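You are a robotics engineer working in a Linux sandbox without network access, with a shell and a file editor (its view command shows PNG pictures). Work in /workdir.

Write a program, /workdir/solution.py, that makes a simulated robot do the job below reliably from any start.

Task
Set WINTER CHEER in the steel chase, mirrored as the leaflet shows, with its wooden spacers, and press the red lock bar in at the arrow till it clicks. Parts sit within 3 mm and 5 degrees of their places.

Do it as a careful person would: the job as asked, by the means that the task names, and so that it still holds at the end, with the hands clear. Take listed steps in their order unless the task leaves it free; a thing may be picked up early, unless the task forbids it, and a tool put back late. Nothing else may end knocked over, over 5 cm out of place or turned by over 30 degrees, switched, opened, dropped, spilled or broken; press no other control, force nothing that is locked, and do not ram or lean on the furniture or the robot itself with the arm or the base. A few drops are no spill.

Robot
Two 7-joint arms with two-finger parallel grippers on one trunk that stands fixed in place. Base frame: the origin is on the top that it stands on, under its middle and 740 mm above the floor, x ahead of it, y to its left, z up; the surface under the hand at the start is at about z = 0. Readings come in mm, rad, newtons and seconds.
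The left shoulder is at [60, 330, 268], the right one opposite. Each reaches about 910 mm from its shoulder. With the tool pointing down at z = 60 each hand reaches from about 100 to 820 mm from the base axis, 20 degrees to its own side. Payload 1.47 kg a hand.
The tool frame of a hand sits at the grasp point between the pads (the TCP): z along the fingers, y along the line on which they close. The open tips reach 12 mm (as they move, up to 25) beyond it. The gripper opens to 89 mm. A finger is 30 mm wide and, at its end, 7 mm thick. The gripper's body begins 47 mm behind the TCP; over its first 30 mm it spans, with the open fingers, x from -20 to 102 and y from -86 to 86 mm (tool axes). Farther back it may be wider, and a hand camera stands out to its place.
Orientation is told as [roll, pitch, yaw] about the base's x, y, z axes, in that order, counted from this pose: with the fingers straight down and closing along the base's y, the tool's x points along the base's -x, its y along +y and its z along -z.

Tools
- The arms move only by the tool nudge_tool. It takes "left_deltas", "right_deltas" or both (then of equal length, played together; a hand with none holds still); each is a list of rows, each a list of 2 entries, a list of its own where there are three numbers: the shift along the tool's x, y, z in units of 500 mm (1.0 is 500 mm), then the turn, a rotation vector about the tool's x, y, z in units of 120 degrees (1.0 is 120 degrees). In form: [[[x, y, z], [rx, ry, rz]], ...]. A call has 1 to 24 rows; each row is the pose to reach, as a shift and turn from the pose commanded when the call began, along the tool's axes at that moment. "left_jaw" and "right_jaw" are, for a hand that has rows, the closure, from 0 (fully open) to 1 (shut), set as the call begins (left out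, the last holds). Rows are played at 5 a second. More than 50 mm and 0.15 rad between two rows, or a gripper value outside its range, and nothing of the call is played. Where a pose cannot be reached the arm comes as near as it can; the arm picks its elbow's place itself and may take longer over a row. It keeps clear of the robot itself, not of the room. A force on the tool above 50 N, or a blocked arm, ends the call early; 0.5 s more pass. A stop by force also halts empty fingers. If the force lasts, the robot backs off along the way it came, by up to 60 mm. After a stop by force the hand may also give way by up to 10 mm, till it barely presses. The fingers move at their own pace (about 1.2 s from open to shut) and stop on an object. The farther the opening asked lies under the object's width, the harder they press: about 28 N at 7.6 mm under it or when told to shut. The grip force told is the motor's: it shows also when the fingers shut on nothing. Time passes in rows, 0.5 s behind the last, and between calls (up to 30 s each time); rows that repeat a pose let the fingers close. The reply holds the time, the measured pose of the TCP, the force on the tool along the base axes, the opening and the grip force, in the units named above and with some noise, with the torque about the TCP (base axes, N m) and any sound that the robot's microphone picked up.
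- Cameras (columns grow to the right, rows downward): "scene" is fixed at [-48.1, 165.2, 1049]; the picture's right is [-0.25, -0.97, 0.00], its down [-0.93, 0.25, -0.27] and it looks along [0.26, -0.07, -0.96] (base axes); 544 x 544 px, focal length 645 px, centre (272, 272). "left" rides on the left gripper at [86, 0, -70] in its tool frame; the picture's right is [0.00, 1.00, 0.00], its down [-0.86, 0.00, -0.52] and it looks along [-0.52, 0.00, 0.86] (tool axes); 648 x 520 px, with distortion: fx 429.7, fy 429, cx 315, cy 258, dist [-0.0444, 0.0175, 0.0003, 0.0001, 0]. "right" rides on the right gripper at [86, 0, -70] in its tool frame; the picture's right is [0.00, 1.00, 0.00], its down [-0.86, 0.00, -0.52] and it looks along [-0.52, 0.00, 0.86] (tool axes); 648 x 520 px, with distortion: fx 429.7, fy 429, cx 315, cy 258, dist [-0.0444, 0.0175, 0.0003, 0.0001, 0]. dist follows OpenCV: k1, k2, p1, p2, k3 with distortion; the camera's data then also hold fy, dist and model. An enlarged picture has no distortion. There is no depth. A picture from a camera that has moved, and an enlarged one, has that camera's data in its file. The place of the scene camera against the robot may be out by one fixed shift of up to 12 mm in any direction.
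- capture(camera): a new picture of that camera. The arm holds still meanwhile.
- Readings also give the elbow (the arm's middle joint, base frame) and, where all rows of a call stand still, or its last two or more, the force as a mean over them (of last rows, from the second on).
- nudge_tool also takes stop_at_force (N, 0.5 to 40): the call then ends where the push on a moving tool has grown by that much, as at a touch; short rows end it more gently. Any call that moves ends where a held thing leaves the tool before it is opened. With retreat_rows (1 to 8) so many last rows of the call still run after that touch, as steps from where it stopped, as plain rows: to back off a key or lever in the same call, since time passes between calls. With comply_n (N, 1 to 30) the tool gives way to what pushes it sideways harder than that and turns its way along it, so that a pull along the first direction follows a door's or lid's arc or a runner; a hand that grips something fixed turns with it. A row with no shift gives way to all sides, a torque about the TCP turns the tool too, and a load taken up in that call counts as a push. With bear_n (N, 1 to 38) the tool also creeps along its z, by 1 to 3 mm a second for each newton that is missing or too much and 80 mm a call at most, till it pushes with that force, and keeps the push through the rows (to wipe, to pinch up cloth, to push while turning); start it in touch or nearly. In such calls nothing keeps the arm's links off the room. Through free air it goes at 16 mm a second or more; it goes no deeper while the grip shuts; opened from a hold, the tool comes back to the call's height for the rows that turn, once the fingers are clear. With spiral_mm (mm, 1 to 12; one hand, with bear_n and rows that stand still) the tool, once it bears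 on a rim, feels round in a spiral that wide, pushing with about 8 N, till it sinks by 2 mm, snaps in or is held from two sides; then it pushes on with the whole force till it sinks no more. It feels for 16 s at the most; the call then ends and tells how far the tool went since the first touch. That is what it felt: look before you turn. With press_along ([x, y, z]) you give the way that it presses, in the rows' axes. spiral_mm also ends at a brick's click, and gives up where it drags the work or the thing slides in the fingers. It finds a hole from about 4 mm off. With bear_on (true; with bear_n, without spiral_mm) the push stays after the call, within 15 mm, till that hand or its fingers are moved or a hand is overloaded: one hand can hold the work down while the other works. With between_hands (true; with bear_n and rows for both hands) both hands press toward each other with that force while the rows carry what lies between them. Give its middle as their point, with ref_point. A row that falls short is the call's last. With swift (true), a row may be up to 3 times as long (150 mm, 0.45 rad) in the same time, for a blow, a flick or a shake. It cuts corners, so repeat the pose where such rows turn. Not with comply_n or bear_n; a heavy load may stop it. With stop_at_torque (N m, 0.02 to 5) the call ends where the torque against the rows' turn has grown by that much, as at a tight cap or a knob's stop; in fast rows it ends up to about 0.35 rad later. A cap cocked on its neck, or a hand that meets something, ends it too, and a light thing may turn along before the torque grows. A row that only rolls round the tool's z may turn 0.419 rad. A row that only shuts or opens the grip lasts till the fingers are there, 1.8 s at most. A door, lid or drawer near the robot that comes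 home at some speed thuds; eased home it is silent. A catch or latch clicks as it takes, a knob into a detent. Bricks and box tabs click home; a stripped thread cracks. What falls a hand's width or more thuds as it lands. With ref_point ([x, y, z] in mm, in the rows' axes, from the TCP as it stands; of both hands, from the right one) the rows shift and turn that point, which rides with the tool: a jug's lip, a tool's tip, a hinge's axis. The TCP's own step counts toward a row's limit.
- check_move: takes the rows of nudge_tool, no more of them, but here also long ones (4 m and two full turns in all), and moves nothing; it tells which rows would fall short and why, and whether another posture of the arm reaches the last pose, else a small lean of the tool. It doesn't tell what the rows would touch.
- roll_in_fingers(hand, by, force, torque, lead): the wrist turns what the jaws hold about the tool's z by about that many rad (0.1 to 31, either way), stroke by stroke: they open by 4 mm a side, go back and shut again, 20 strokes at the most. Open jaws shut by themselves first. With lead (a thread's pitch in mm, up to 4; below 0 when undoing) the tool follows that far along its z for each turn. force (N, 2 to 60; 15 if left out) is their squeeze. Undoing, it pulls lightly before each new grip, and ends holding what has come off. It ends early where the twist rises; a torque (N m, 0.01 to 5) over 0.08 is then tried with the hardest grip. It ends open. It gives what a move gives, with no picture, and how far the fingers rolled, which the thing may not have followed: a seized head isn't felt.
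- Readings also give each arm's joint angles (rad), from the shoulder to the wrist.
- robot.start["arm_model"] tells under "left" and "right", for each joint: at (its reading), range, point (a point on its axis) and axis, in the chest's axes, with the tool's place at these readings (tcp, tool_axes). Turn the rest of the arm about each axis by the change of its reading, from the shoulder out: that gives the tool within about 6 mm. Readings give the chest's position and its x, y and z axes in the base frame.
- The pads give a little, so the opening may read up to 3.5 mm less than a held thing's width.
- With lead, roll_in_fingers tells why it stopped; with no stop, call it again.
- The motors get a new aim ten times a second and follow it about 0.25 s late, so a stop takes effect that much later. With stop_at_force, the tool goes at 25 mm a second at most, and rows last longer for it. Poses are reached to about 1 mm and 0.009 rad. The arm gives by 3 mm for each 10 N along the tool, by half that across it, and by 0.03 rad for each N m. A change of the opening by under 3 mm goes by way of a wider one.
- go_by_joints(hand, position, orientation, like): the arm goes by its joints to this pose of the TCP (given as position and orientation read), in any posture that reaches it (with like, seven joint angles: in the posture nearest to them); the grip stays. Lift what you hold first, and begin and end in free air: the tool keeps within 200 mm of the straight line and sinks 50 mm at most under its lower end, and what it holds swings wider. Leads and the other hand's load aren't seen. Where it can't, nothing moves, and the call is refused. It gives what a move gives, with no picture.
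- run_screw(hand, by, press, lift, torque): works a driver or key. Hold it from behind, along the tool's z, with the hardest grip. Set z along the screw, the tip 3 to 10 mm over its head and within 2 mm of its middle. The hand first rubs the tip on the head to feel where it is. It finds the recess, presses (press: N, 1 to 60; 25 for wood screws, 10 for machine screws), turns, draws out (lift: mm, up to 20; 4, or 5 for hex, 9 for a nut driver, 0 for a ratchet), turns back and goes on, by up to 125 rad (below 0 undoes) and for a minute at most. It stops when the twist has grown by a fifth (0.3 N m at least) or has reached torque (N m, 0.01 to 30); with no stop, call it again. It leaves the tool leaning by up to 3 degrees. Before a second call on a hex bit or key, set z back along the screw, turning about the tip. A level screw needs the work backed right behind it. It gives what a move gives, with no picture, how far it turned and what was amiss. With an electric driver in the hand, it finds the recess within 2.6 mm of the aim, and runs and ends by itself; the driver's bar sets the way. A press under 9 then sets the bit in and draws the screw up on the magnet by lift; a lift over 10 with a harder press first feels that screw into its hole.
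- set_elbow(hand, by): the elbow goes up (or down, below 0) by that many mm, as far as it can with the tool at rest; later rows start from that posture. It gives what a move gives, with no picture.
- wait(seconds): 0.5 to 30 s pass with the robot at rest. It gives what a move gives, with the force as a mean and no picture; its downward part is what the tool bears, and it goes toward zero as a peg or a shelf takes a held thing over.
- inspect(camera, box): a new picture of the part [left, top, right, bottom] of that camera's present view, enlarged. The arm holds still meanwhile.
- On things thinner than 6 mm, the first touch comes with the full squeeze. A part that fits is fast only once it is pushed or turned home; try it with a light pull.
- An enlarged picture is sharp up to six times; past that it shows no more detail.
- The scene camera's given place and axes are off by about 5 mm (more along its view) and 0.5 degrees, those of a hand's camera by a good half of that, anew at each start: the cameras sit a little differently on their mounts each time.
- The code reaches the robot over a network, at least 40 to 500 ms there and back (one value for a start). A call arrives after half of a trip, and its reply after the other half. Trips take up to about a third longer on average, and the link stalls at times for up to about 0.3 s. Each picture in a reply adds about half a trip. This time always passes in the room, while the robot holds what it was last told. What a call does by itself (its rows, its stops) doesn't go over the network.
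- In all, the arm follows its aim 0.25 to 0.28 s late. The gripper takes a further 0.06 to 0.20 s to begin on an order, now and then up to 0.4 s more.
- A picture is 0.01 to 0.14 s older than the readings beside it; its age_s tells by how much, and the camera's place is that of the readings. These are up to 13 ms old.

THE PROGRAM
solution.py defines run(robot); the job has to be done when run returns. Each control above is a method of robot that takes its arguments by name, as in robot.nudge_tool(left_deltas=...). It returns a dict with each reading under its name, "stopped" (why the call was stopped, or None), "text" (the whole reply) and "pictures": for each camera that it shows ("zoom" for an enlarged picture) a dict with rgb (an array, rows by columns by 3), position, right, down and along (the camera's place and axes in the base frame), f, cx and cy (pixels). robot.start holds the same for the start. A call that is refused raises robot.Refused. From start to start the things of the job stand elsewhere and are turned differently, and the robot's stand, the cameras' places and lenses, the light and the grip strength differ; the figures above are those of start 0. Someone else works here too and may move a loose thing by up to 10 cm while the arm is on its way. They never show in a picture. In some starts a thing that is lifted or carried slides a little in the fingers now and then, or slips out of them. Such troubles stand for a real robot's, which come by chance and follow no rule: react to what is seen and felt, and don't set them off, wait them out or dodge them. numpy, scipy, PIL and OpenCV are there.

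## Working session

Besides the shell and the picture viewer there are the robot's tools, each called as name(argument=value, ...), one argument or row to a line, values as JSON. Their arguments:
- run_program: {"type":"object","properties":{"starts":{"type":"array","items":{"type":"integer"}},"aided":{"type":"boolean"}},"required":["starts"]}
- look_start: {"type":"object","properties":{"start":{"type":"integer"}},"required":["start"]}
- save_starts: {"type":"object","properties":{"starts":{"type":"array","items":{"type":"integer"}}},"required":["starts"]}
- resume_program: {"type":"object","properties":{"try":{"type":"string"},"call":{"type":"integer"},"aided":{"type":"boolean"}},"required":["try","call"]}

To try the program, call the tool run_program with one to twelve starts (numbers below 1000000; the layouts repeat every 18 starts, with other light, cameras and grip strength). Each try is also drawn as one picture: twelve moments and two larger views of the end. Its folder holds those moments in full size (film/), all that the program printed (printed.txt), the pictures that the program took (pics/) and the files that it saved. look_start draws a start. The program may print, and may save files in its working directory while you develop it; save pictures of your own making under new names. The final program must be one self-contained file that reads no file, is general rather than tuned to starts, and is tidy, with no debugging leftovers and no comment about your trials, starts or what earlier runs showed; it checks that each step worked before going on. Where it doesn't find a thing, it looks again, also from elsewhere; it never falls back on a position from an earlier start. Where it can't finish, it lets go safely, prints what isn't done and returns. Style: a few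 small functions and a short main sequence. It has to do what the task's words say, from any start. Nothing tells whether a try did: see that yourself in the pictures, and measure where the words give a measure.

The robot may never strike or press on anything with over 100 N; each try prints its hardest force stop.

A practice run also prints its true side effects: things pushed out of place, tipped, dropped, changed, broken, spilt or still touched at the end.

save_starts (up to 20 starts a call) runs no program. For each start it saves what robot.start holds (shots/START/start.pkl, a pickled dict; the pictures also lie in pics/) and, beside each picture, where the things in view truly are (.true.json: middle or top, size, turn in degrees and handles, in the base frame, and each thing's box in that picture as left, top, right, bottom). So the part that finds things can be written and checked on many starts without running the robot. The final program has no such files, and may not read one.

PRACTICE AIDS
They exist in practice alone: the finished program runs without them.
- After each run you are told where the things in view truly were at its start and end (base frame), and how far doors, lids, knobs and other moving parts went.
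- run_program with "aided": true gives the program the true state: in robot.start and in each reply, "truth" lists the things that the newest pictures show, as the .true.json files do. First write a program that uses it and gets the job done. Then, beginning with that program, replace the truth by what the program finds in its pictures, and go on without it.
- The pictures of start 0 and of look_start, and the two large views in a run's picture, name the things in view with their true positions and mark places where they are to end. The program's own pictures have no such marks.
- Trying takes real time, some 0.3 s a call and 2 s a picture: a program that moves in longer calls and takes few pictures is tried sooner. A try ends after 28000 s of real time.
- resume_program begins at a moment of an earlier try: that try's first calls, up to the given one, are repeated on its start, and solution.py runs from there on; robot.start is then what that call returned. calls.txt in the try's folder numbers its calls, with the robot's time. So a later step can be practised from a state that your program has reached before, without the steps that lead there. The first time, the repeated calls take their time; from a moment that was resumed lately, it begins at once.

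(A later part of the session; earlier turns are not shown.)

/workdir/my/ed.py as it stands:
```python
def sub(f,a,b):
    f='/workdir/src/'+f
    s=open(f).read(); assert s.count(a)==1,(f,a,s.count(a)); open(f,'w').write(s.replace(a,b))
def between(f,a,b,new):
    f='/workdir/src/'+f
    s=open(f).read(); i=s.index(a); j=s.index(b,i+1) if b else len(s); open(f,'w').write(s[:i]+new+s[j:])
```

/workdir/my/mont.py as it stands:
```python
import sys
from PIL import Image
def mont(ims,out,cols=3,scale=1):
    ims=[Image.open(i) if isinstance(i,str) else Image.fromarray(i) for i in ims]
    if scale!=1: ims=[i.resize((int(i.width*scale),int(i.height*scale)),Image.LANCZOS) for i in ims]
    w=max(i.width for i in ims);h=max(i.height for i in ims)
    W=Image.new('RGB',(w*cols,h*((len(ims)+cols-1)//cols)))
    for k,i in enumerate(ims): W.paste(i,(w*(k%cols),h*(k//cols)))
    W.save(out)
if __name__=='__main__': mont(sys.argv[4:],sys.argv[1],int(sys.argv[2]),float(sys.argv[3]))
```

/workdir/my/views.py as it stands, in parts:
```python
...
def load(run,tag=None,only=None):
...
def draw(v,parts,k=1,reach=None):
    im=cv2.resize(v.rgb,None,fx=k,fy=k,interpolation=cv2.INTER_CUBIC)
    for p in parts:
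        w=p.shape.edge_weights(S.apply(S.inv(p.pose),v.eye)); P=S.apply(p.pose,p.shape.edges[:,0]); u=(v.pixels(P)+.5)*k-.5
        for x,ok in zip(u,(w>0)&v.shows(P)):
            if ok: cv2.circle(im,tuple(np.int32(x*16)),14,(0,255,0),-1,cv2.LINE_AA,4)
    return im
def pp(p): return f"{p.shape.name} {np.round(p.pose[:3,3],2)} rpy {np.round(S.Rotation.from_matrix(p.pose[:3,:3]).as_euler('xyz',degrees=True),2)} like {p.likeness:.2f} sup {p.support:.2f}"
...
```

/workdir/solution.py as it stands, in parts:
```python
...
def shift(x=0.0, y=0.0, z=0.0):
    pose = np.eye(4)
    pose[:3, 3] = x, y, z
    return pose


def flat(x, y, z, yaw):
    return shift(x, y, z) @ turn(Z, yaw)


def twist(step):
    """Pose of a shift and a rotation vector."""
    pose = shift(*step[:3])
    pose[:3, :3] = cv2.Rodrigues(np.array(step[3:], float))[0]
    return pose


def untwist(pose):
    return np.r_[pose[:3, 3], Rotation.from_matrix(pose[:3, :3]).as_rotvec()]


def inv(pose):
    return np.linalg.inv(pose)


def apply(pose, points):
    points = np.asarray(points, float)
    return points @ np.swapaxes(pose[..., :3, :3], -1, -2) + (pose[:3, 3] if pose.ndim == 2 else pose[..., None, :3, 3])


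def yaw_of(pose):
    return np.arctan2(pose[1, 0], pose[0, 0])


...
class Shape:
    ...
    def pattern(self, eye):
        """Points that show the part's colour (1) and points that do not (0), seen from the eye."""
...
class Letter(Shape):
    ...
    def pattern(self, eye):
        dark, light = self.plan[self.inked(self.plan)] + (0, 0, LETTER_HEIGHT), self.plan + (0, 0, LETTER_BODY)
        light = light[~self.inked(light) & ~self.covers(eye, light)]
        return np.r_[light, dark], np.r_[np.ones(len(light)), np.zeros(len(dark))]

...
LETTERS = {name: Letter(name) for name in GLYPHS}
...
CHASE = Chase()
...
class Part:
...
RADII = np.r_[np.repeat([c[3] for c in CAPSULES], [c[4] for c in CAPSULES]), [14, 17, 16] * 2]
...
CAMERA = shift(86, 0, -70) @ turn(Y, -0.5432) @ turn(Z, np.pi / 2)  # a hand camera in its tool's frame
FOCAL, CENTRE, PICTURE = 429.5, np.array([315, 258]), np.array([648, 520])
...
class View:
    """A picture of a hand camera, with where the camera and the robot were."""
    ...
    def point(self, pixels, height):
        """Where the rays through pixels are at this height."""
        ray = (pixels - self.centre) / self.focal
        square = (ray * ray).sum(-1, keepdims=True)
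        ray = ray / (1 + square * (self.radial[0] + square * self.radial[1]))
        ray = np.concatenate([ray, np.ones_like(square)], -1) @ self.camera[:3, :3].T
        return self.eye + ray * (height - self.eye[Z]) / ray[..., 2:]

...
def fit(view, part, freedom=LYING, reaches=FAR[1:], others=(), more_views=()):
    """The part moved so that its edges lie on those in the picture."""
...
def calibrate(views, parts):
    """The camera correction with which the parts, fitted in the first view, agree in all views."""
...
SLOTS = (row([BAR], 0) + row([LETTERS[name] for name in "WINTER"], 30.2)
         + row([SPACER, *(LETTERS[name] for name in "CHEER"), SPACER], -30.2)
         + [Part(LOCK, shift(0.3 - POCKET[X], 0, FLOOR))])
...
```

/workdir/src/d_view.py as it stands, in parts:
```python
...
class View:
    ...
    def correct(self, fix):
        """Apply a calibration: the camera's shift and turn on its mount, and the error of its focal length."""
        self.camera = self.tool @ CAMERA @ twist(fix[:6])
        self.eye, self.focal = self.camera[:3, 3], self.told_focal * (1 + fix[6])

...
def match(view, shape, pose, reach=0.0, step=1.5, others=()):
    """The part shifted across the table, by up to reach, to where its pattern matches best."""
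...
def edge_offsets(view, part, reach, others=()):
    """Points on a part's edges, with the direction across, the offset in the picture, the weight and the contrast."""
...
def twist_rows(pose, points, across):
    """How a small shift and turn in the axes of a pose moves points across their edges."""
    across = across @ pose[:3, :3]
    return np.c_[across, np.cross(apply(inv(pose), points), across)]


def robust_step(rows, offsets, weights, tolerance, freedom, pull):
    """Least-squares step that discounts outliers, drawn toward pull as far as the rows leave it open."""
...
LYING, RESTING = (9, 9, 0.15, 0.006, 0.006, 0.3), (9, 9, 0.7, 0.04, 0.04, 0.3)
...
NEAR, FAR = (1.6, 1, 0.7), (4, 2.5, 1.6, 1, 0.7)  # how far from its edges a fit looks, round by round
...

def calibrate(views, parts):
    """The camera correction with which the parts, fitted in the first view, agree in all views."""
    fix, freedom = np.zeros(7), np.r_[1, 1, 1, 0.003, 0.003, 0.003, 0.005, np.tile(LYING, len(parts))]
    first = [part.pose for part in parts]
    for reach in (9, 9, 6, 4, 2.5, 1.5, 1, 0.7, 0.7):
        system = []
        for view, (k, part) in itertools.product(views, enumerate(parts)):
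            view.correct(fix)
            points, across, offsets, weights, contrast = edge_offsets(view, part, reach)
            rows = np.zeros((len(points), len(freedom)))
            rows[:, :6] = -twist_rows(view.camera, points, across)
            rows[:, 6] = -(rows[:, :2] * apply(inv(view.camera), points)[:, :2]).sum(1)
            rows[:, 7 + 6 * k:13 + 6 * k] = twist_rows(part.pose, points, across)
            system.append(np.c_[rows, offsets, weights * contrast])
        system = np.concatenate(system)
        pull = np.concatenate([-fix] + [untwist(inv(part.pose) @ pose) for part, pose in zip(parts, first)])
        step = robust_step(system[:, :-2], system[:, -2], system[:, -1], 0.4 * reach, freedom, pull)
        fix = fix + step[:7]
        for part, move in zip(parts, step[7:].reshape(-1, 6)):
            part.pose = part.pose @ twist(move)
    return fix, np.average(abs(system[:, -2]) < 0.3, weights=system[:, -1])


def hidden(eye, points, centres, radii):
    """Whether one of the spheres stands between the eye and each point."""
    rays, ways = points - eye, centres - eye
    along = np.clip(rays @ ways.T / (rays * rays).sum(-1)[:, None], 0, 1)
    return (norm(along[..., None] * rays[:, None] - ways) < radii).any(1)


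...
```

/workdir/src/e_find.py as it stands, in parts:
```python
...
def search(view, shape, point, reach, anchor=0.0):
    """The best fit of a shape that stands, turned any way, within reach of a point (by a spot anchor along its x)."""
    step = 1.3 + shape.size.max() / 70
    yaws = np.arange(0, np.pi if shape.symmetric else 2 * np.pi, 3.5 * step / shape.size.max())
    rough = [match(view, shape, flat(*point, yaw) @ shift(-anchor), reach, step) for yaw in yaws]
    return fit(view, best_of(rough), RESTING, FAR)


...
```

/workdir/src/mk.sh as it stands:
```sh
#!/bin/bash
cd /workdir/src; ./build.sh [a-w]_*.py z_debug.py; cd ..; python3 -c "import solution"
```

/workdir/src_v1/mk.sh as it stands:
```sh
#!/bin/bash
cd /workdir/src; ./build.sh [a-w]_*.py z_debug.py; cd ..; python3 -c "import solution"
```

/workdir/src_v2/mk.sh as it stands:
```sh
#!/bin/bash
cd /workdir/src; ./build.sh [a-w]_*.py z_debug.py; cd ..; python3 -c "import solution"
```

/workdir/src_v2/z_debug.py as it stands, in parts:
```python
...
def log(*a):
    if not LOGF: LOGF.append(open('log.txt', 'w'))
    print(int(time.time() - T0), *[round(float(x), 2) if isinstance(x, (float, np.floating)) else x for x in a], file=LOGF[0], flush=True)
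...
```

```bash
cd /workdir/my; cat > pv.py <<'E'
# views from the pics folder of a clean run
import glob,json,types,sys,numpy as np
from PIL import Image
sys.path.insert(0,'/workdir')
import solution as S
from solution import *
def files(run): return sorted(glob.glob(f'/workdir/runs/{run}/pics/*.png'),key=lambda f:int(f.split('/')[-1].split('_')[0]))
def times(run): return [(int(l.split()[0]),float(l.split()[1])) for l in open(f'/workdir/runs/{run}/calls.txt') if l.split()[-1] in('capture','inspect')]
def view(f,opening=89,fix=np.zeros(7)):
    d=json.load(open(f[:-4]+'.json')); d['rgb']=np.array(Image.open(f).convert('RGB'))
    cam=np.eye(4); cam[:3,:3]=Rotation.from_matrix(np.transpose([d[k] for k in('right','down','along')])).as_matrix(); cam[:3,3]=d['position']
    far=np.full((len(RADII),3),5000.)
    return View(d,types.SimpleNamespace(side='x',camera_fix=fix,tool=cam@inv(CAMERA),opening=opening,spheres=lambda:far,other=types.SimpleNamespace(spheres=lambda:far)))
E
../src/mk.sh; python3 - <<'E'
from pv import *
from mont import mont
F=files('027_start148'); T=times('027_start148'); print(len(F),len(T),F[:4])
F=F[len(F)-len(T):]
idx=[i for i,t in enumerate(T) if 660<t[1]<900]
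print([(i,T[i][1],F[i].split('/')[-1][:-4]) for i in idx])
mont([F[i] for i in idx[:20]],'a.png',5,0.5)
E
```

```text
2034 2031 ['/workdir/runs/027_start148/pics/000_scene.png', '/workdir/runs/027_start148/pics/000_left.png', '/workdir/runs/027_start148/pics/000_right.png', '/workdir/runs/027_start148/pics/004_left.png']
[(116, 667.2, '422_right'), (117, 674.5, '427_right'), (118, 682.4, '434_right'), (119, 689.6, '439_right'), (120, 694.7, '442_right'), (121, 697.4, '444_right'), (122, 705.6, '449_right'), (123, 715.8, '456_right'), (124, 724.1, '462_right'), (125, 725.8, '464_right'), (126, 733.3, '469_right'), (127, 747.2, '475_left'), (128, 749.8, '477_left'), (129, 757.9, '483_left'), (130, 763.7, '486_left'), (131, 772.3, '492_left'), (132, 774.6, '494_left'), (133, 782.5, '499_left'), (134, 794.5, '506_right'), (135, 797.3, '508_right'), (136, 805.4, '513_right'), (137, 810.6, '516_right'), (138, 817.5, '521_right'), (139, 819.6, '523_right'), (140, 826.0, '528_right'), (141, 827.9, '530_right'), (142, 834.5, '535_right'), (143, 836.7, '538_right'), (144, 843.4, '543_right'), (145, 845.4, '545_right'), (146, 852.4, '550_right'), (147, 854.4, '552_right'), (148, 859.5, '556_right'), (149, 863.7, '558_right'), (150, 872.4, '564_right'), (151, 872.8, '565_zoom'), (152, 876.8, '568_right'), (153, 880.0, '571_right'), (154, 892.3, '578_left'), (155, 895.0, '580_left')]
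```

View /workdir/my/a.png

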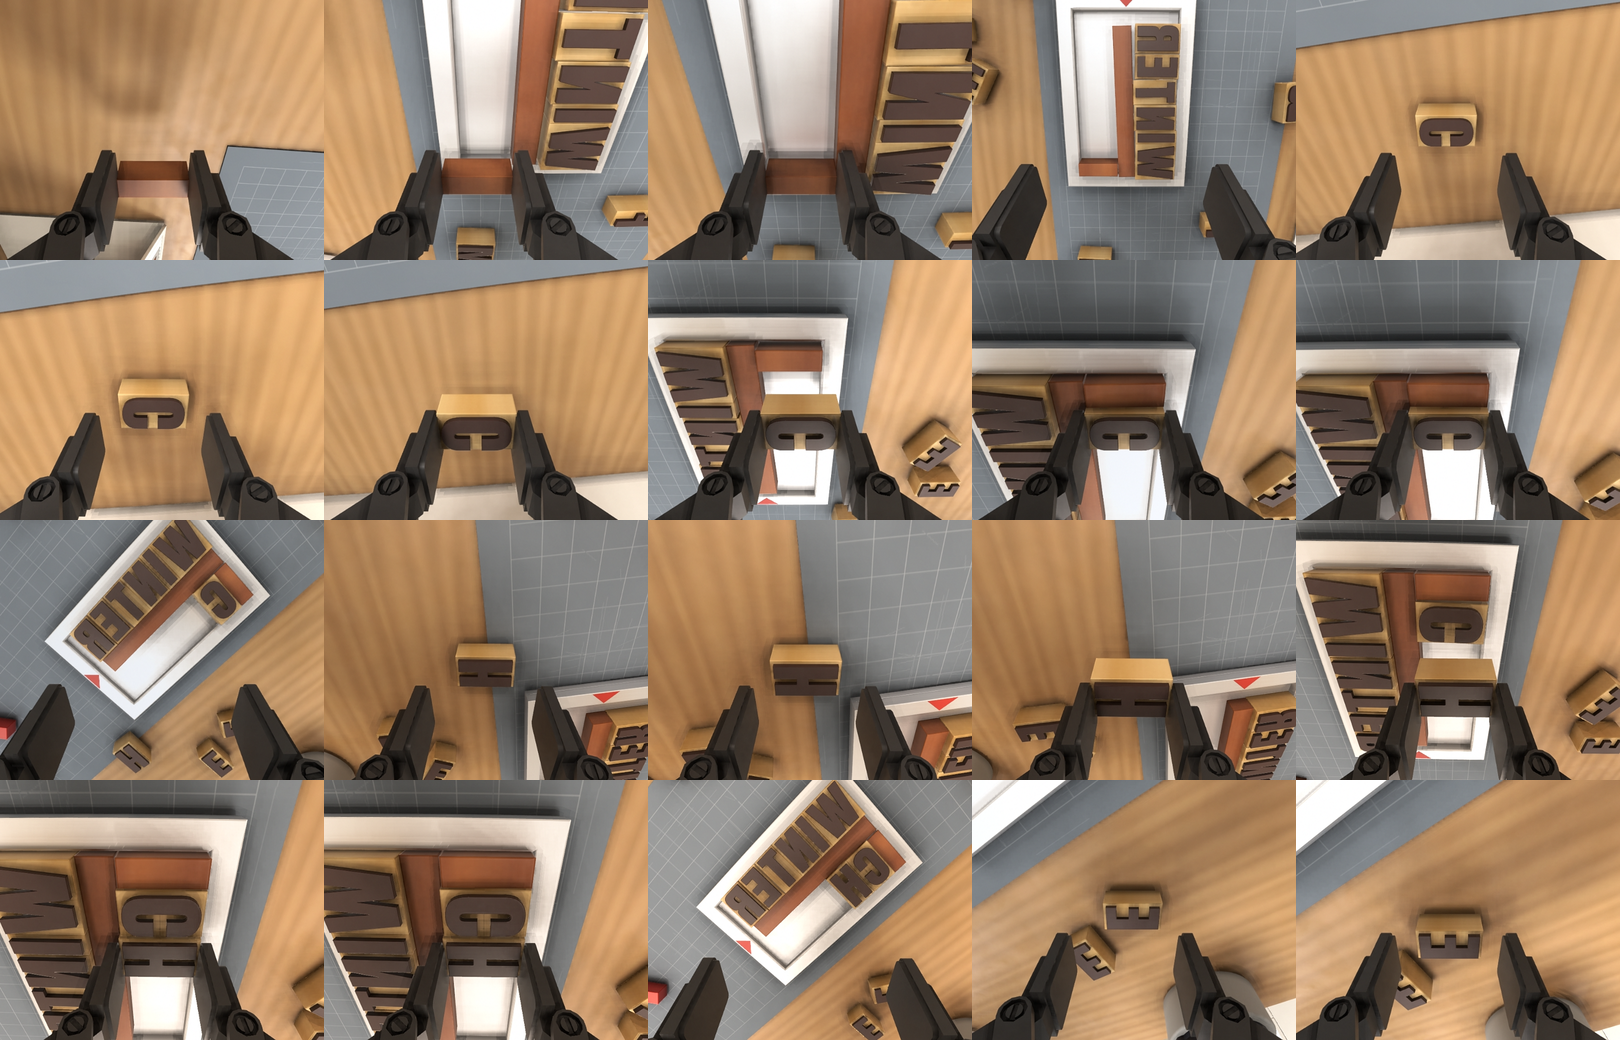

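```bash
cd /workdir/my; cat > pm.py <<'E'
from pv import *
from mont import mont
run=sys.argv[1]; F=files(run); T=times(run); F=F[len(F)-len(T):]
idx=eval(sys.argv[2]); ims=[]
for i in idx:
    im=np.array(Image.open(F[i]).convert('RGB')); cv2.putText(im,f'{i} {T[i][1]:.0f}',(10,40),0,1.3,(0,255,0),3); ims.append(im)
mont(ims,'a.png',int(sys.argv[3]),float(sys.argv[4]))
E
python3 pm.py 027_start148 "range(170,206)" 6 0.4
```

```text
(no output)
```

View /workdir/my/a.png

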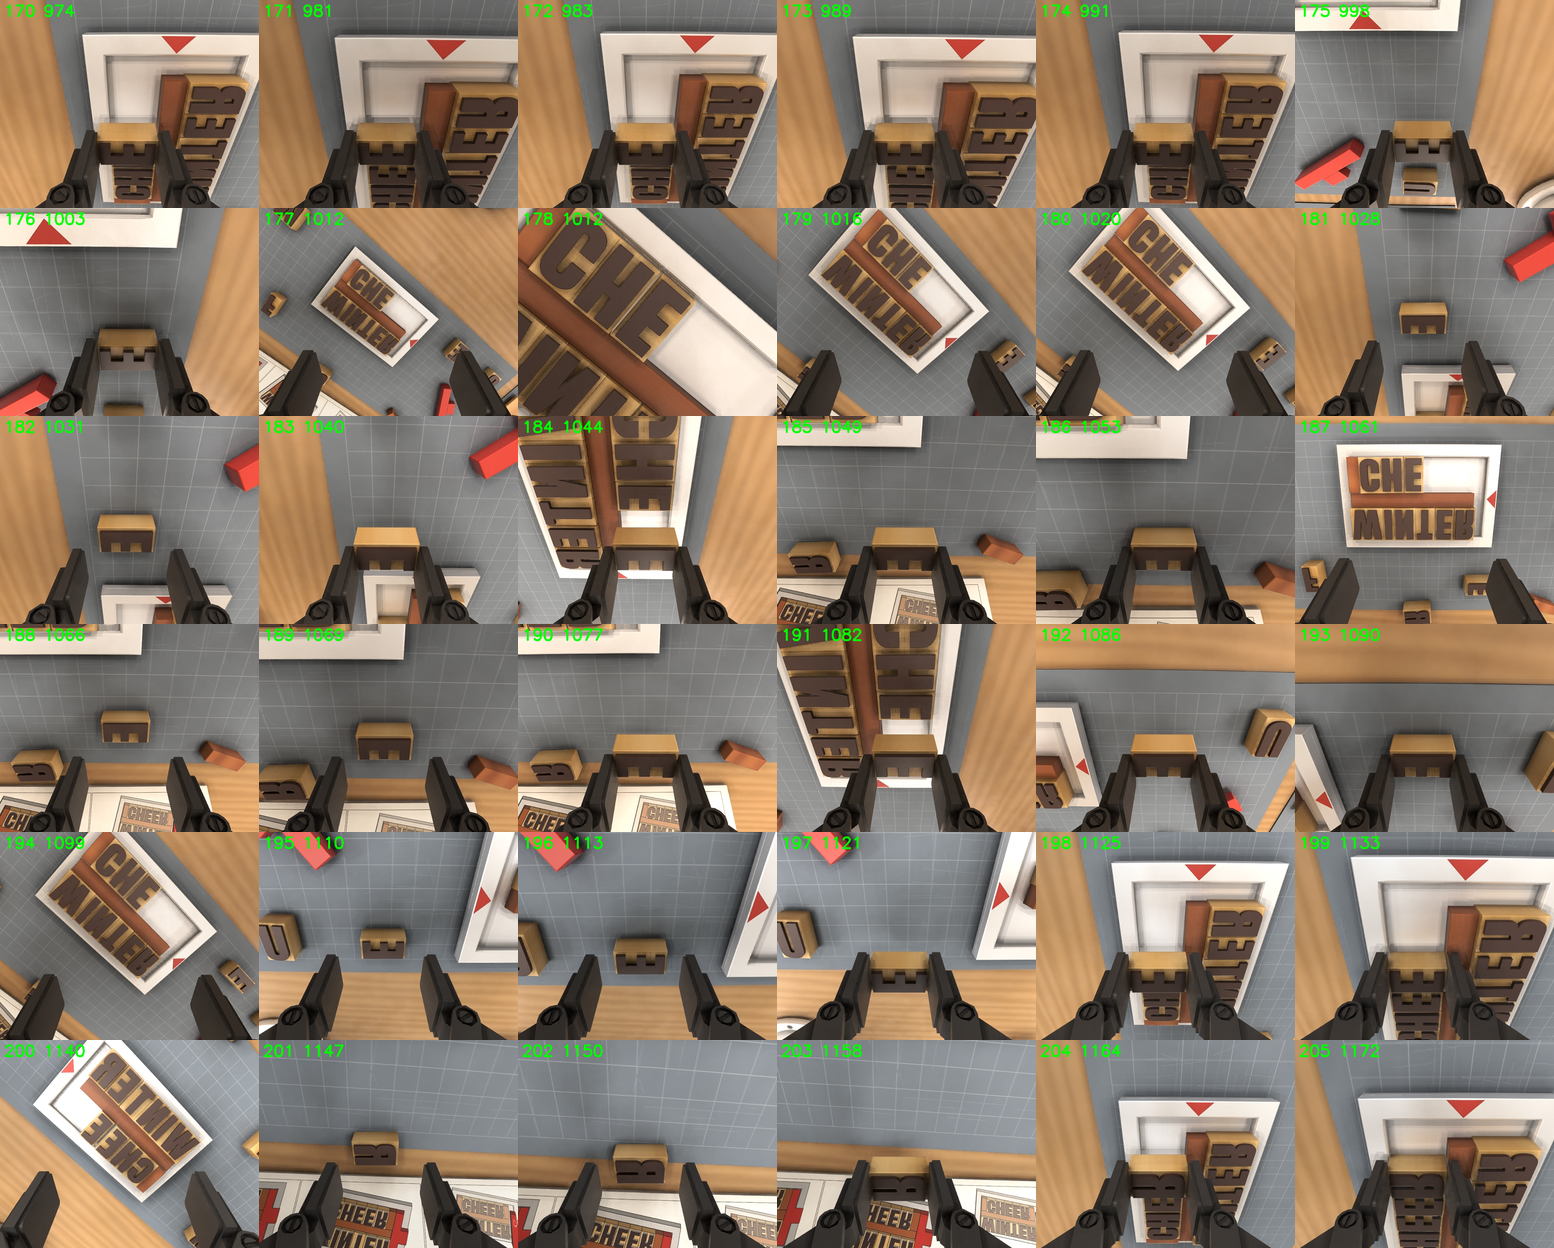

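```bash
cd /workdir/my; python3 pm.py 027_start148 "range(206,242)" 6 0.4; python3 - <<'E'
from pv import *
F=files('027_start148'); T=times('027_start148'); F=F[len(F)-len(T):]
print(' '.join(f"{i}:{T[i][1]:.0f}{F[i].split('_')[-1][0]}" for i in [*range(25,60),*range(200,245)]))
E
```

```text
25:129z 26:131z 27:139r 28:140z 29:141z 30:153z 31:158z 32:161z 33:165z 34:171z 35:174z 36:185z 37:189z 38:194z 39:198z 40:204z 41:207z 42:211z 43:215z 44:219z 45:222z 46:229z 47:232z 48:236r 49:248l 50:250l 51:258l 52:271l 53:276l 54:280l 55:285l 56:297r 57:302r 58:307r 59:317l 200:1140r 201:1147r 202:1150r 203:1158r 204:1164r 205:1172r 206:1180r 207:1187r 208:1189r 209:1197r 210:1205r 211:1213r 212:1215r 213:1222r 214:1234l 215:1237l 216:1245l 217:1247l 218:1253l 219:1255l 220:1260l 221:1262l 222:1268l 223:1270l 224:1275l 225:1277l 226:1283l 227:1285l 228:1289l 229:1294l 230:1302l 231:1302z 232:1307l 233:1312l 234:1316l 235:1326r 236:1347l 237:1350l 238:1354l 239:1364r 240:1370r 241:1378l 242:1382l 243:1386l 244:1398r
```

View /workdir/my/a.png

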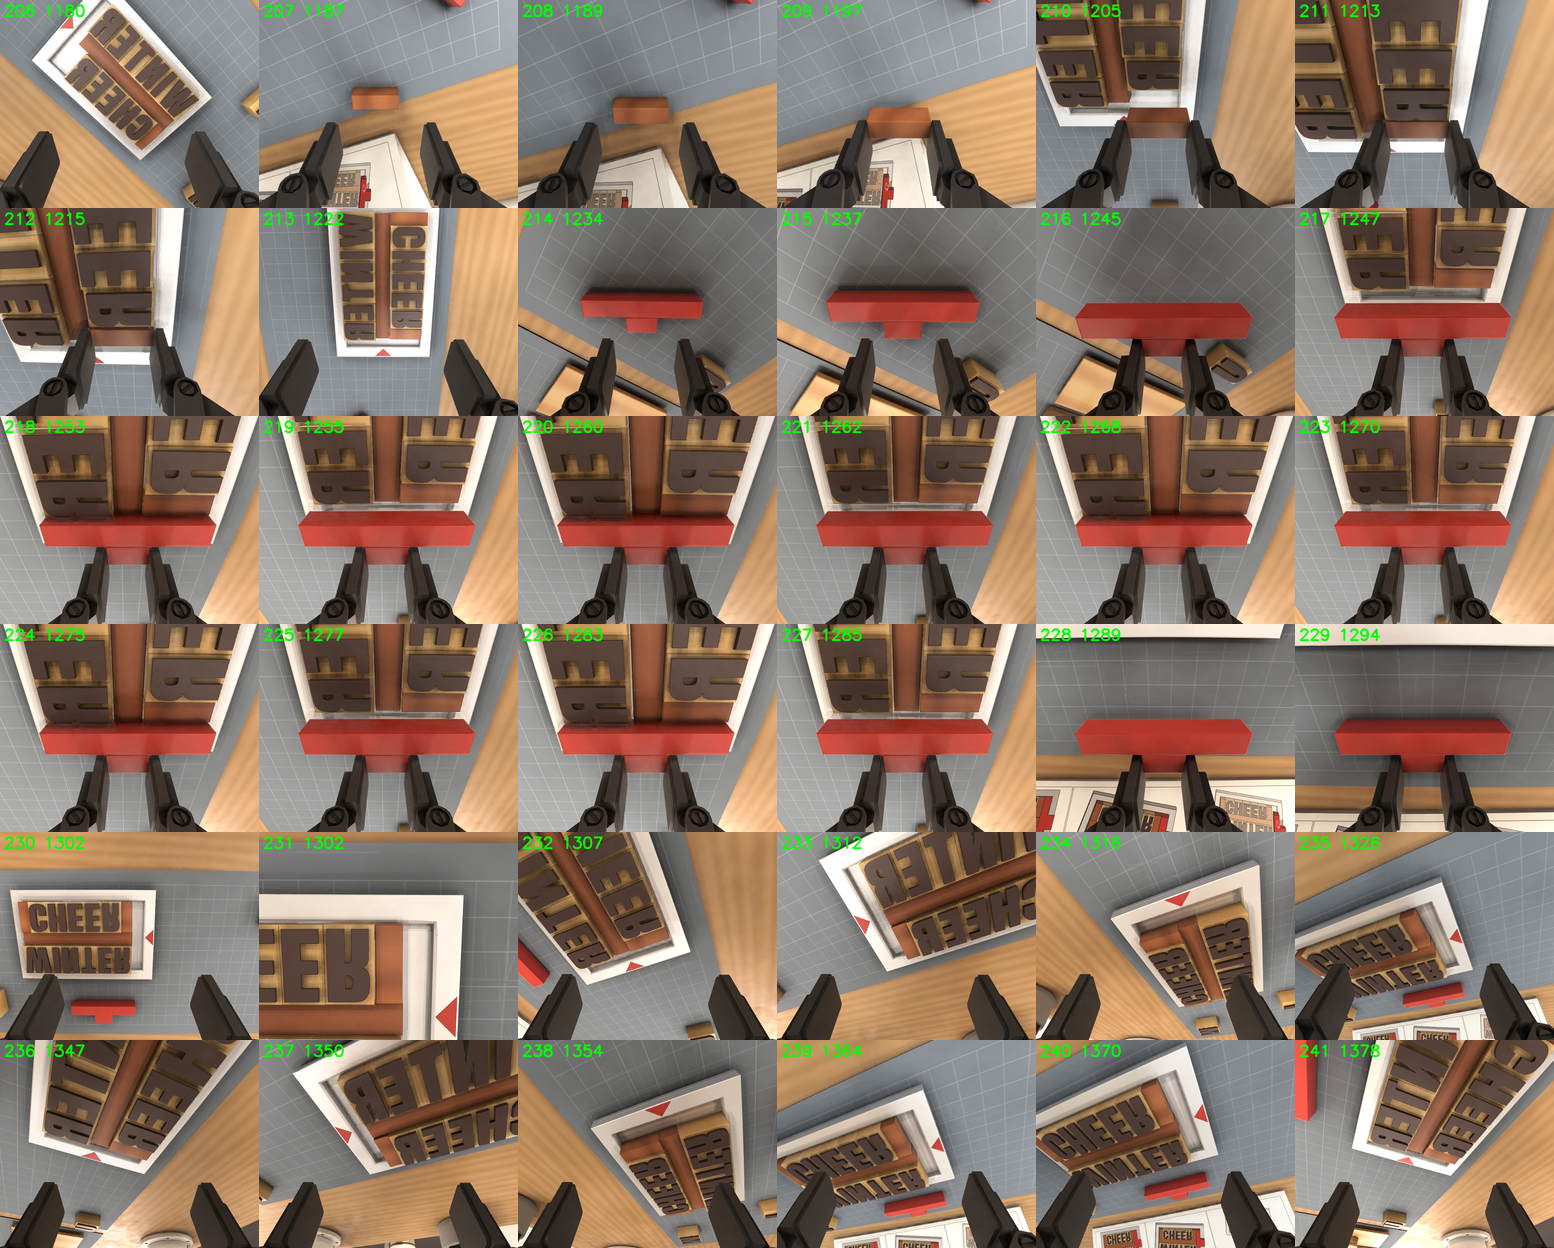

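```bash
cd /workdir/my; python3 pm.py 027_start148 "range(30,48)" 6 0.4; cd ..; grep -h calibrated runs/02[3-6]*/log.txt | awk '{print}' | sed 's/\[ */[/' | python3 -c "
import sys,re,numpy as np
R=[]
for l in sys.stdin:
    m=re.search(r'calibrated (\w+) (\d) \[(.*)\] ([\d.]+) (\w)\((.*?)\)',l)
    if not m: print(l); continue
    R.append([*map(float,m[3].split()),float(m[4]),int(m[2])])
    if float(m[4])<0.85: print(l[:170])
R=np.array(R); np.set_printoptions(precision=2,suppress=True); print(len(R)); print(R.mean(0),R.std(0),R.min(0),R.max(0),sep='\n')
"
```

```text
212 calibrated left 2 None 0 U(219.9 269.5 0.0 / 0.0 0.0 -92.5) 0.00 0.00; 

344 calibrated right 6 [2.93  1.27 -0.95  1.22  5.76 -0.83 -0.32] 0.56 W(350.4 -156.8 -0.1 / 0.1 -0.1 -85.7) 0.00 0.00; 

251 calibrated left 0 None 0 T(382.5 38.3 0.0 / 0.0 0.0 95.5) 0.00 0.00; 

253 calibrated left 0 None 0 C(202.1 191.7 0.0 / 0.0 0.0 116.0) 0.00 0.00; 

257 calibrated left 0 None 0 F(326.0 -116.6 0.0 / 0.0 0.0 -89.3) 0.00 0.00; 

317 calibrated left 2 None 0 C(204.6 191.5 0.0 / 0.0 0.0 115.8) 0.00 0.00; 

373 calibrated left 6 [1.21 -0.72  1.58  2.49  0.33  0.15  0.64] 0.66 E(366.2 141.3 0.0 / -0.2 0.1 51.7) 0.00 0.00; 

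86
[ 0.18 -0.39  0.02  0.05 -0.79  0.12  0.25  0.91  6.  ]
[1.38 1.65 2.51 3.07 3.2  1.43 0.52 0.05 0.  ]
[-3.31 -3.9  -6.4  -6.82 -9.4  -2.82 -1.28  0.56  6.  ]
[2.93 3.12 7.11 7.64 8.51 4.22 1.66 0.96 6.  ]
```

View /workdir/my/a.png

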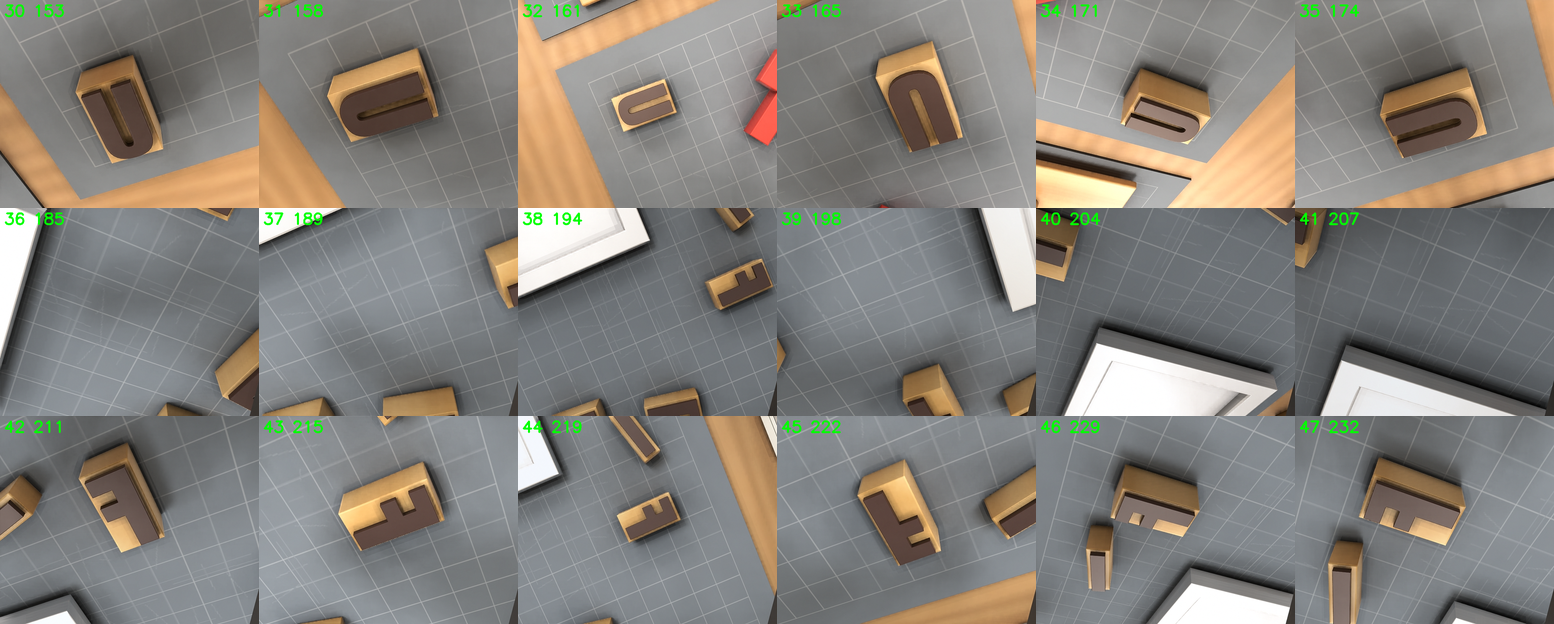

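```bash
cd /workdir/my; cat > t41.py <<'E'
from pv import *
from views import draw
from mont import mont
import solution as S
S.log=lambda *a:None
run='027_start148'; F=files(run); T=times(run); F=F[len(F)-len(T):]
K=(1,1,1,1e3,1e3,1e3,100)
def cal(idx,name):
    V=[view(F[i]) for i in idx]; p=search(V[2],LETTERS[name],np.r_[V[2].point(np.array([324,260.]),23)[:2],0],10)
    st=Part(p.shape,flat(*p.pose[:2,3],0,yaw_of(p.pose))); fix,ag=calibrate(V,[st]); print(name,fix*K,ag,ps(st.pose)); return fix,V,st
fl,V,st=cal(range(30,36),'U'); fr,_,_=cal(range(42,48),'F')
mont([draw(v,[st]) for v in V],'a.png',3,0.8)
ch=Part(CHASE,flat(312,-10,0,-np.pi/2))
for i in [177,179,187,194,200,206,213,230,232,233,234,235,236,239]:
    v=view(F[i],fix=fl if 'left' in F[i] else fr)
    pl=[Part(s.shape,ch.pose@s.pose) for s in SLOTS[:11]]
    f=fit(v,ch,(9,9,3,.03,.03,.3),(6,4,2.5,1.6,1,.7),pl); print(i,F[i].split('_')[-1],pp(f))
for side,f0 in (('left',fl),('right',fr)):
    V=[view(F[i]) for i in range(232,262) if side in F[i]]
    P=[Part(CHASE,ch.pose)]+[Part(s.shape,ch.pose@s.pose) for s in (SLOTS[6],SLOTS[12])]
    fix,ag=calibrate(V,P); print(side,len(V),fix*K,ag,ps(P[0].pose))
    for fx in (f0,fix):
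        c=CAMERA@twist(fx[:6]); l=apply(inv(c),[(0,0,15),(0,21,15),(0,0,200)]); print('  px',(l[:,:2]/l[:,2:]*FOCAL*(1+fx[6])).ravel())
E
python3 t41.py
```

```text
U [-0.34 -2.45  1.73 -3.12  2.77 -0.02 -0.07] 0.7191142085927292 (270.4 262.9 0.3 / 0.2 -0.0 -92.7)
F [ 2.24  1.21 -0.87 -0.66  2.11  1.82  0.15] 0.8983463934561299 (427.4 -165.1 0.5 / 0.0 0.1 -88.9)
177 left.png chase(312.3 -7.0 0.7 / 0.1 0.5 -90.2) 0.93 0.92;
179 left.png chase(312.0 -7.4 0.1 / 0.0 0.5 -90.2) 0.93 0.88;
187 left.png chase(314.5 -9.9 0.1 / 0.4 0.5 -90.2) 0.92 0.92;
194 left.png chase(312.2 -7.2 0.1 / -0.0 0.5 -90.2) 0.93 0.89;
200 right.png chase(311.7 -8.9 0.5 / -0.1 -0.1 -90.1) 0.94 0.90;
206 right.png chase(311.7 -8.7 0.7 / -0.1 -0.1 -90.1) 0.94 0.90;
213 right.png chase(311.5 -8.6 0.7 / 0.0 0.2 -90.1) 0.90 0.90;
230 left.png chase(314.1 -9.8 -0.2 / 0.3 0.5 -90.2) 0.93 0.89;
232 left.png chase(310.5 -7.5 0.3 / -0.3 0.6 -90.1) 0.00 0.87;
233 left.png chase(305.7 -10.6 -3.5 / 3.6 1.9 -91.1) -0.00 0.63;
234 left.png chase(310.9 -9.4 3.3 / 0.6 -1.1 -89.6) 0.75 0.57;
235 right.png chase(311.7 -8.3 0.4 / 0.2 -0.2 -90.2) 0.91 0.80;
236 left.png chase(310.7 0.4 -7.0 / -0.6 0.5 -89.9) 0.19 0.80;
239 right.png chase(311.6 -8.6 0.2 / 0.2 -0.2 -90.2) 0.91 0.82;
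left 22 [-1.35 -4.67  0.13  4.95 -0.05 -5.07  0.17] 0.7583209352205442 (310.6 -11.4 0.1 / -0.0 0.2 -90.0)
  px [   0.09  118.01   78.03  117.95   -0.65 -100.91]
  px [  4.36 128.59  81.64 128.98   2.61 -93.44]
right 7 [ 0.8   0.34 -1.46  1.46 -1.7  -1.24 -0.45] 0.6768410837168405 (309.4 -9.9 0.1 / 0.2 -0.3 -90.2)
  px [  -8.87  103.44   67.59  103.26   -4.58 -104.77]
  px [  -2.28  106.38   73.43  106.51   -0.38 -101.63]
```

View /workdir/my/a.png

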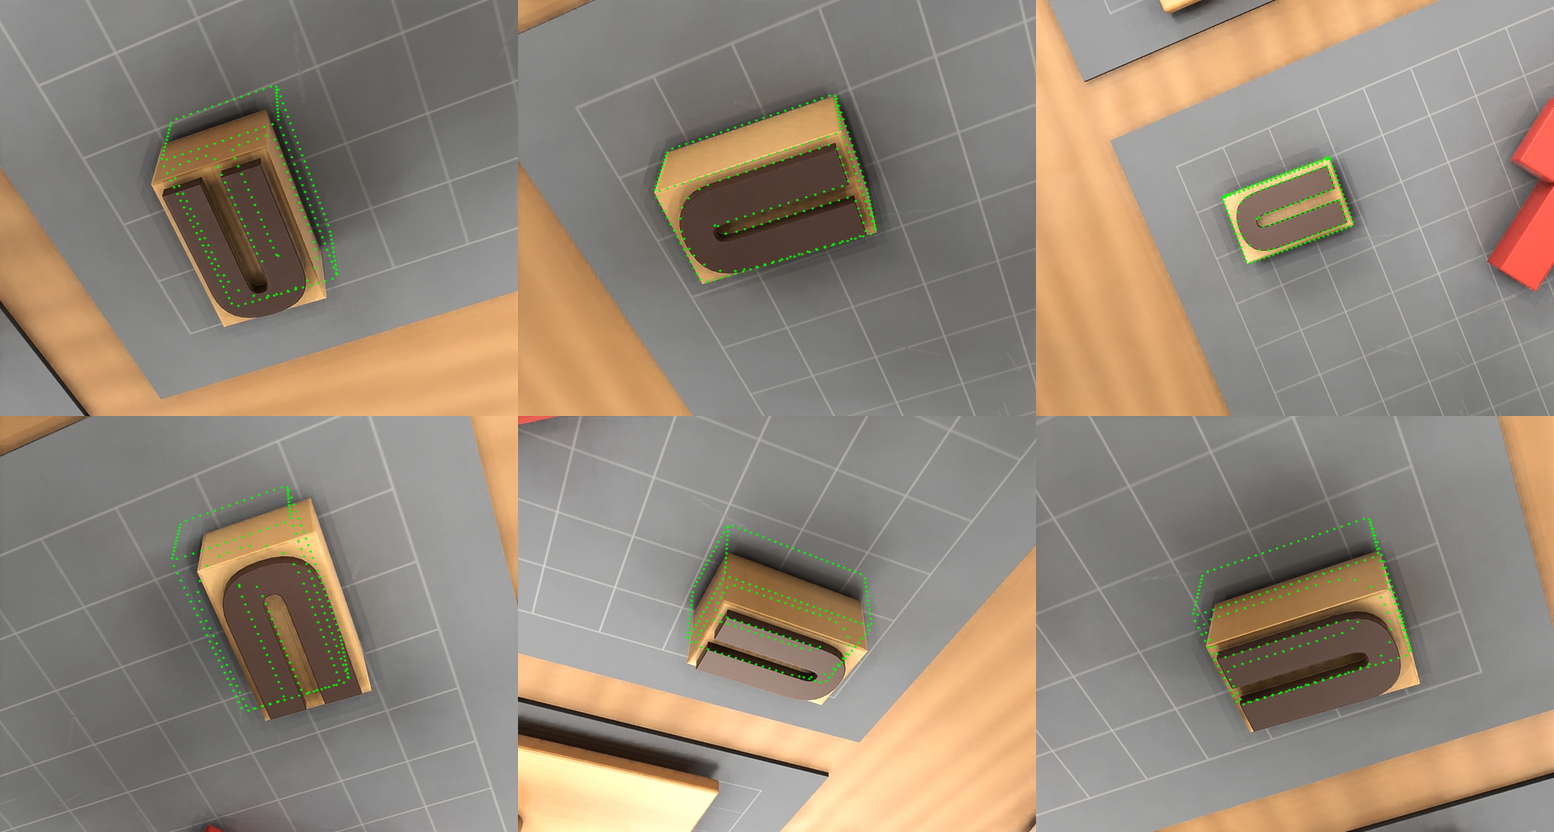

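```bash
cd /workdir/my; python3 - <<'E'
from ed import *
between('d_view.py','def calibrate(views, parts):','def hidden(','''def rough_calibration(views, letter):
    """The letter's pose and the camera's sideways shift that agree best with where each view has its pattern."""
    rows = [np.c_[view.camera[:2, :2].T, -np.eye(2)] for view in views]
    offsets = [(match(view, letter.shape, letter.pose, 28).top - letter.top) @ view.camera[:3, :2] for view in views]
    x, y, *sideways = np.linalg.lstsq(np.concatenate(rows), np.concatenate(offsets), rcond=None)[0]
    return shift(x, y) @ letter.pose, np.r_[sideways, np.zeros(5)]


def calibrate(views, letter):
    """The camera correction with which a letter lies at one place in all views, and how well the worst agrees."""
    first, fix = rough_calibration(views, letter)
    letter, freedom = Part(letter.shape, first), np.r_[1, 1, 1, 0.003, 0.003, 0.003, 0.005, LYING]
    for reach in (*FAR, 0.7):
        system, agreement = [], []
        for view in views:
            view.correct(fix)
            points, across, offsets, weights, contrast = edge_offsets(view, letter, reach)
            mount = -twist_rows(view.camera, points, across)
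            zoom = -(mount[:, :2] * apply(inv(view.camera), points)[:, :2]).sum(1)
            system.append(np.c_[mount, zoom, twist_rows(letter.pose, points, across), offsets, weights * contrast])
            agreement.append((abs(offsets) < 0.3) @ (weights * contrast) / max(weights.sum(), 1))
        system = np.concatenate(system)
        pull = np.r_[-fix, untwist(inv(letter.pose) @ first)]
        step = robust_step(system[:, :-2], system[:, -2], system[:, -1], 0.4 * reach, freedom, pull)
        fix, letter.pose = fix + step[:7], letter.pose @ twist(step[7:])
    likeness = [match(view, letter.shape, letter.pose, step=0.5).likeness for view in views]
    return fix, np.array(agreement), np.array(likeness)


''')
E
../src/mk.sh; cat > t42.py <<'E'
from pv import *
import views,re,os
import solution as S
from multiprocessing import Pool
S.log=lambda *a:None
K=np.array((1,1,1,1e3,1e3,1e3,100))
def px(fx):
    c=CAMERA@twist(fx[:6]); l=apply(inv(c),[(0,0,15),(0,21,15),(0,0,200)]); return (l[:,:2]/l[:,2:]*FOCAL*(1+fx[6])).ravel()
def one(d):
    out=[];last=[];rng=np.random.default_rng(1)
    for l in open(d+'/log.txt'):
        if l.split()[1:2]==['view']: last.append(int(l.split()[2]))
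        m=re.search(r'calibrated (\w+) 6 \[(.*)\] ([\d.]+) (\w)\((.*?)\)',l)
        if m:
            V=views.load(os.path.basename(d),only=last[-6:]); q=m[5].split(); e=rng.uniform(-10,10,2)
            r=calibrate(V,Part(LETTERS[m[4]],flat(float(q[0])+e[0],float(q[1])+e[1],0,np.radians(float(q[-1])+rng.uniform(-2,2)))))
            out.append((d[-12:],float(m[3]),abs(px(r[0])-px(np.array(m[2].split(),float)/K)).max(),*[np.min(x) for x in r[1:]]))
    return out
if __name__=='__main__':
    run='027_start148'; F=files(run); T=times(run); F=F[len(F)-len(T):]
    for idx,n,p in ((range(30,36),'U',(272,263,-92.7)),(range(36,42),'E',(359,-158,79)),(range(42,48),'F',(427,-165,-89))):
        r=calibrate([view(F[i]) for i in idx],Part(LETTERS[n],flat(*p[:2],0,np.radians(p[2])))); print(r[0]*K,*r[1:])
    R=sum(Pool(4).map(one,sorted(glob.glob('/workdir/runs/02[3-6]*'))),[])
    A=np.array([r[1:] for r in R]); print(len(A),np.percentile(A,(0,5,50,95,100),axis=0))
    for r in R:
        if r[2]>1 or r[1]<.8: print(r[0],np.array(r[1:]))
E
nproc; time OMP_NUM_THREADS=1 python3 t42.py
```

```text
2
[-1.64 -5.03 -0.53  2.09  2.3  -2.88  0.32] [0.78 0.94 0.94 0.93 0.73 0.87] [0.95 0.97 0.96 0.98 0.92 0.94]
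[ -8.43  -0.56   1.42  -0.83 -12.54  -0.15   0.63] [0.18 0.22 0.27 0.19 0.17 0.18] [0.   0.   0.   0.   0.01 0.01]
[ 2.24  1.21 -0.89 -0.69  2.11  1.81  0.15] [0.94 0.87 0.97 0.96 0.7  0.91] [0.98 0.96 0.97 0.96 0.94 0.98]
86 [[ 0.56  0.01  0.1  -0.  ]
 [ 0.88  0.01  0.74  0.88]
 [ 0.92  0.04  0.85  0.95]
 [ 0.96  0.09  0.91  0.97]
 [ 0.96 20.62  0.94  0.97]]
024_start110 [ 0.56 14.4   0.1  -0.  ]
026_start142 [ 0.66 20.62  0.12 -0.  ]
real	0m10.561s
user	0m17.856s
sys	0m1.081s
```

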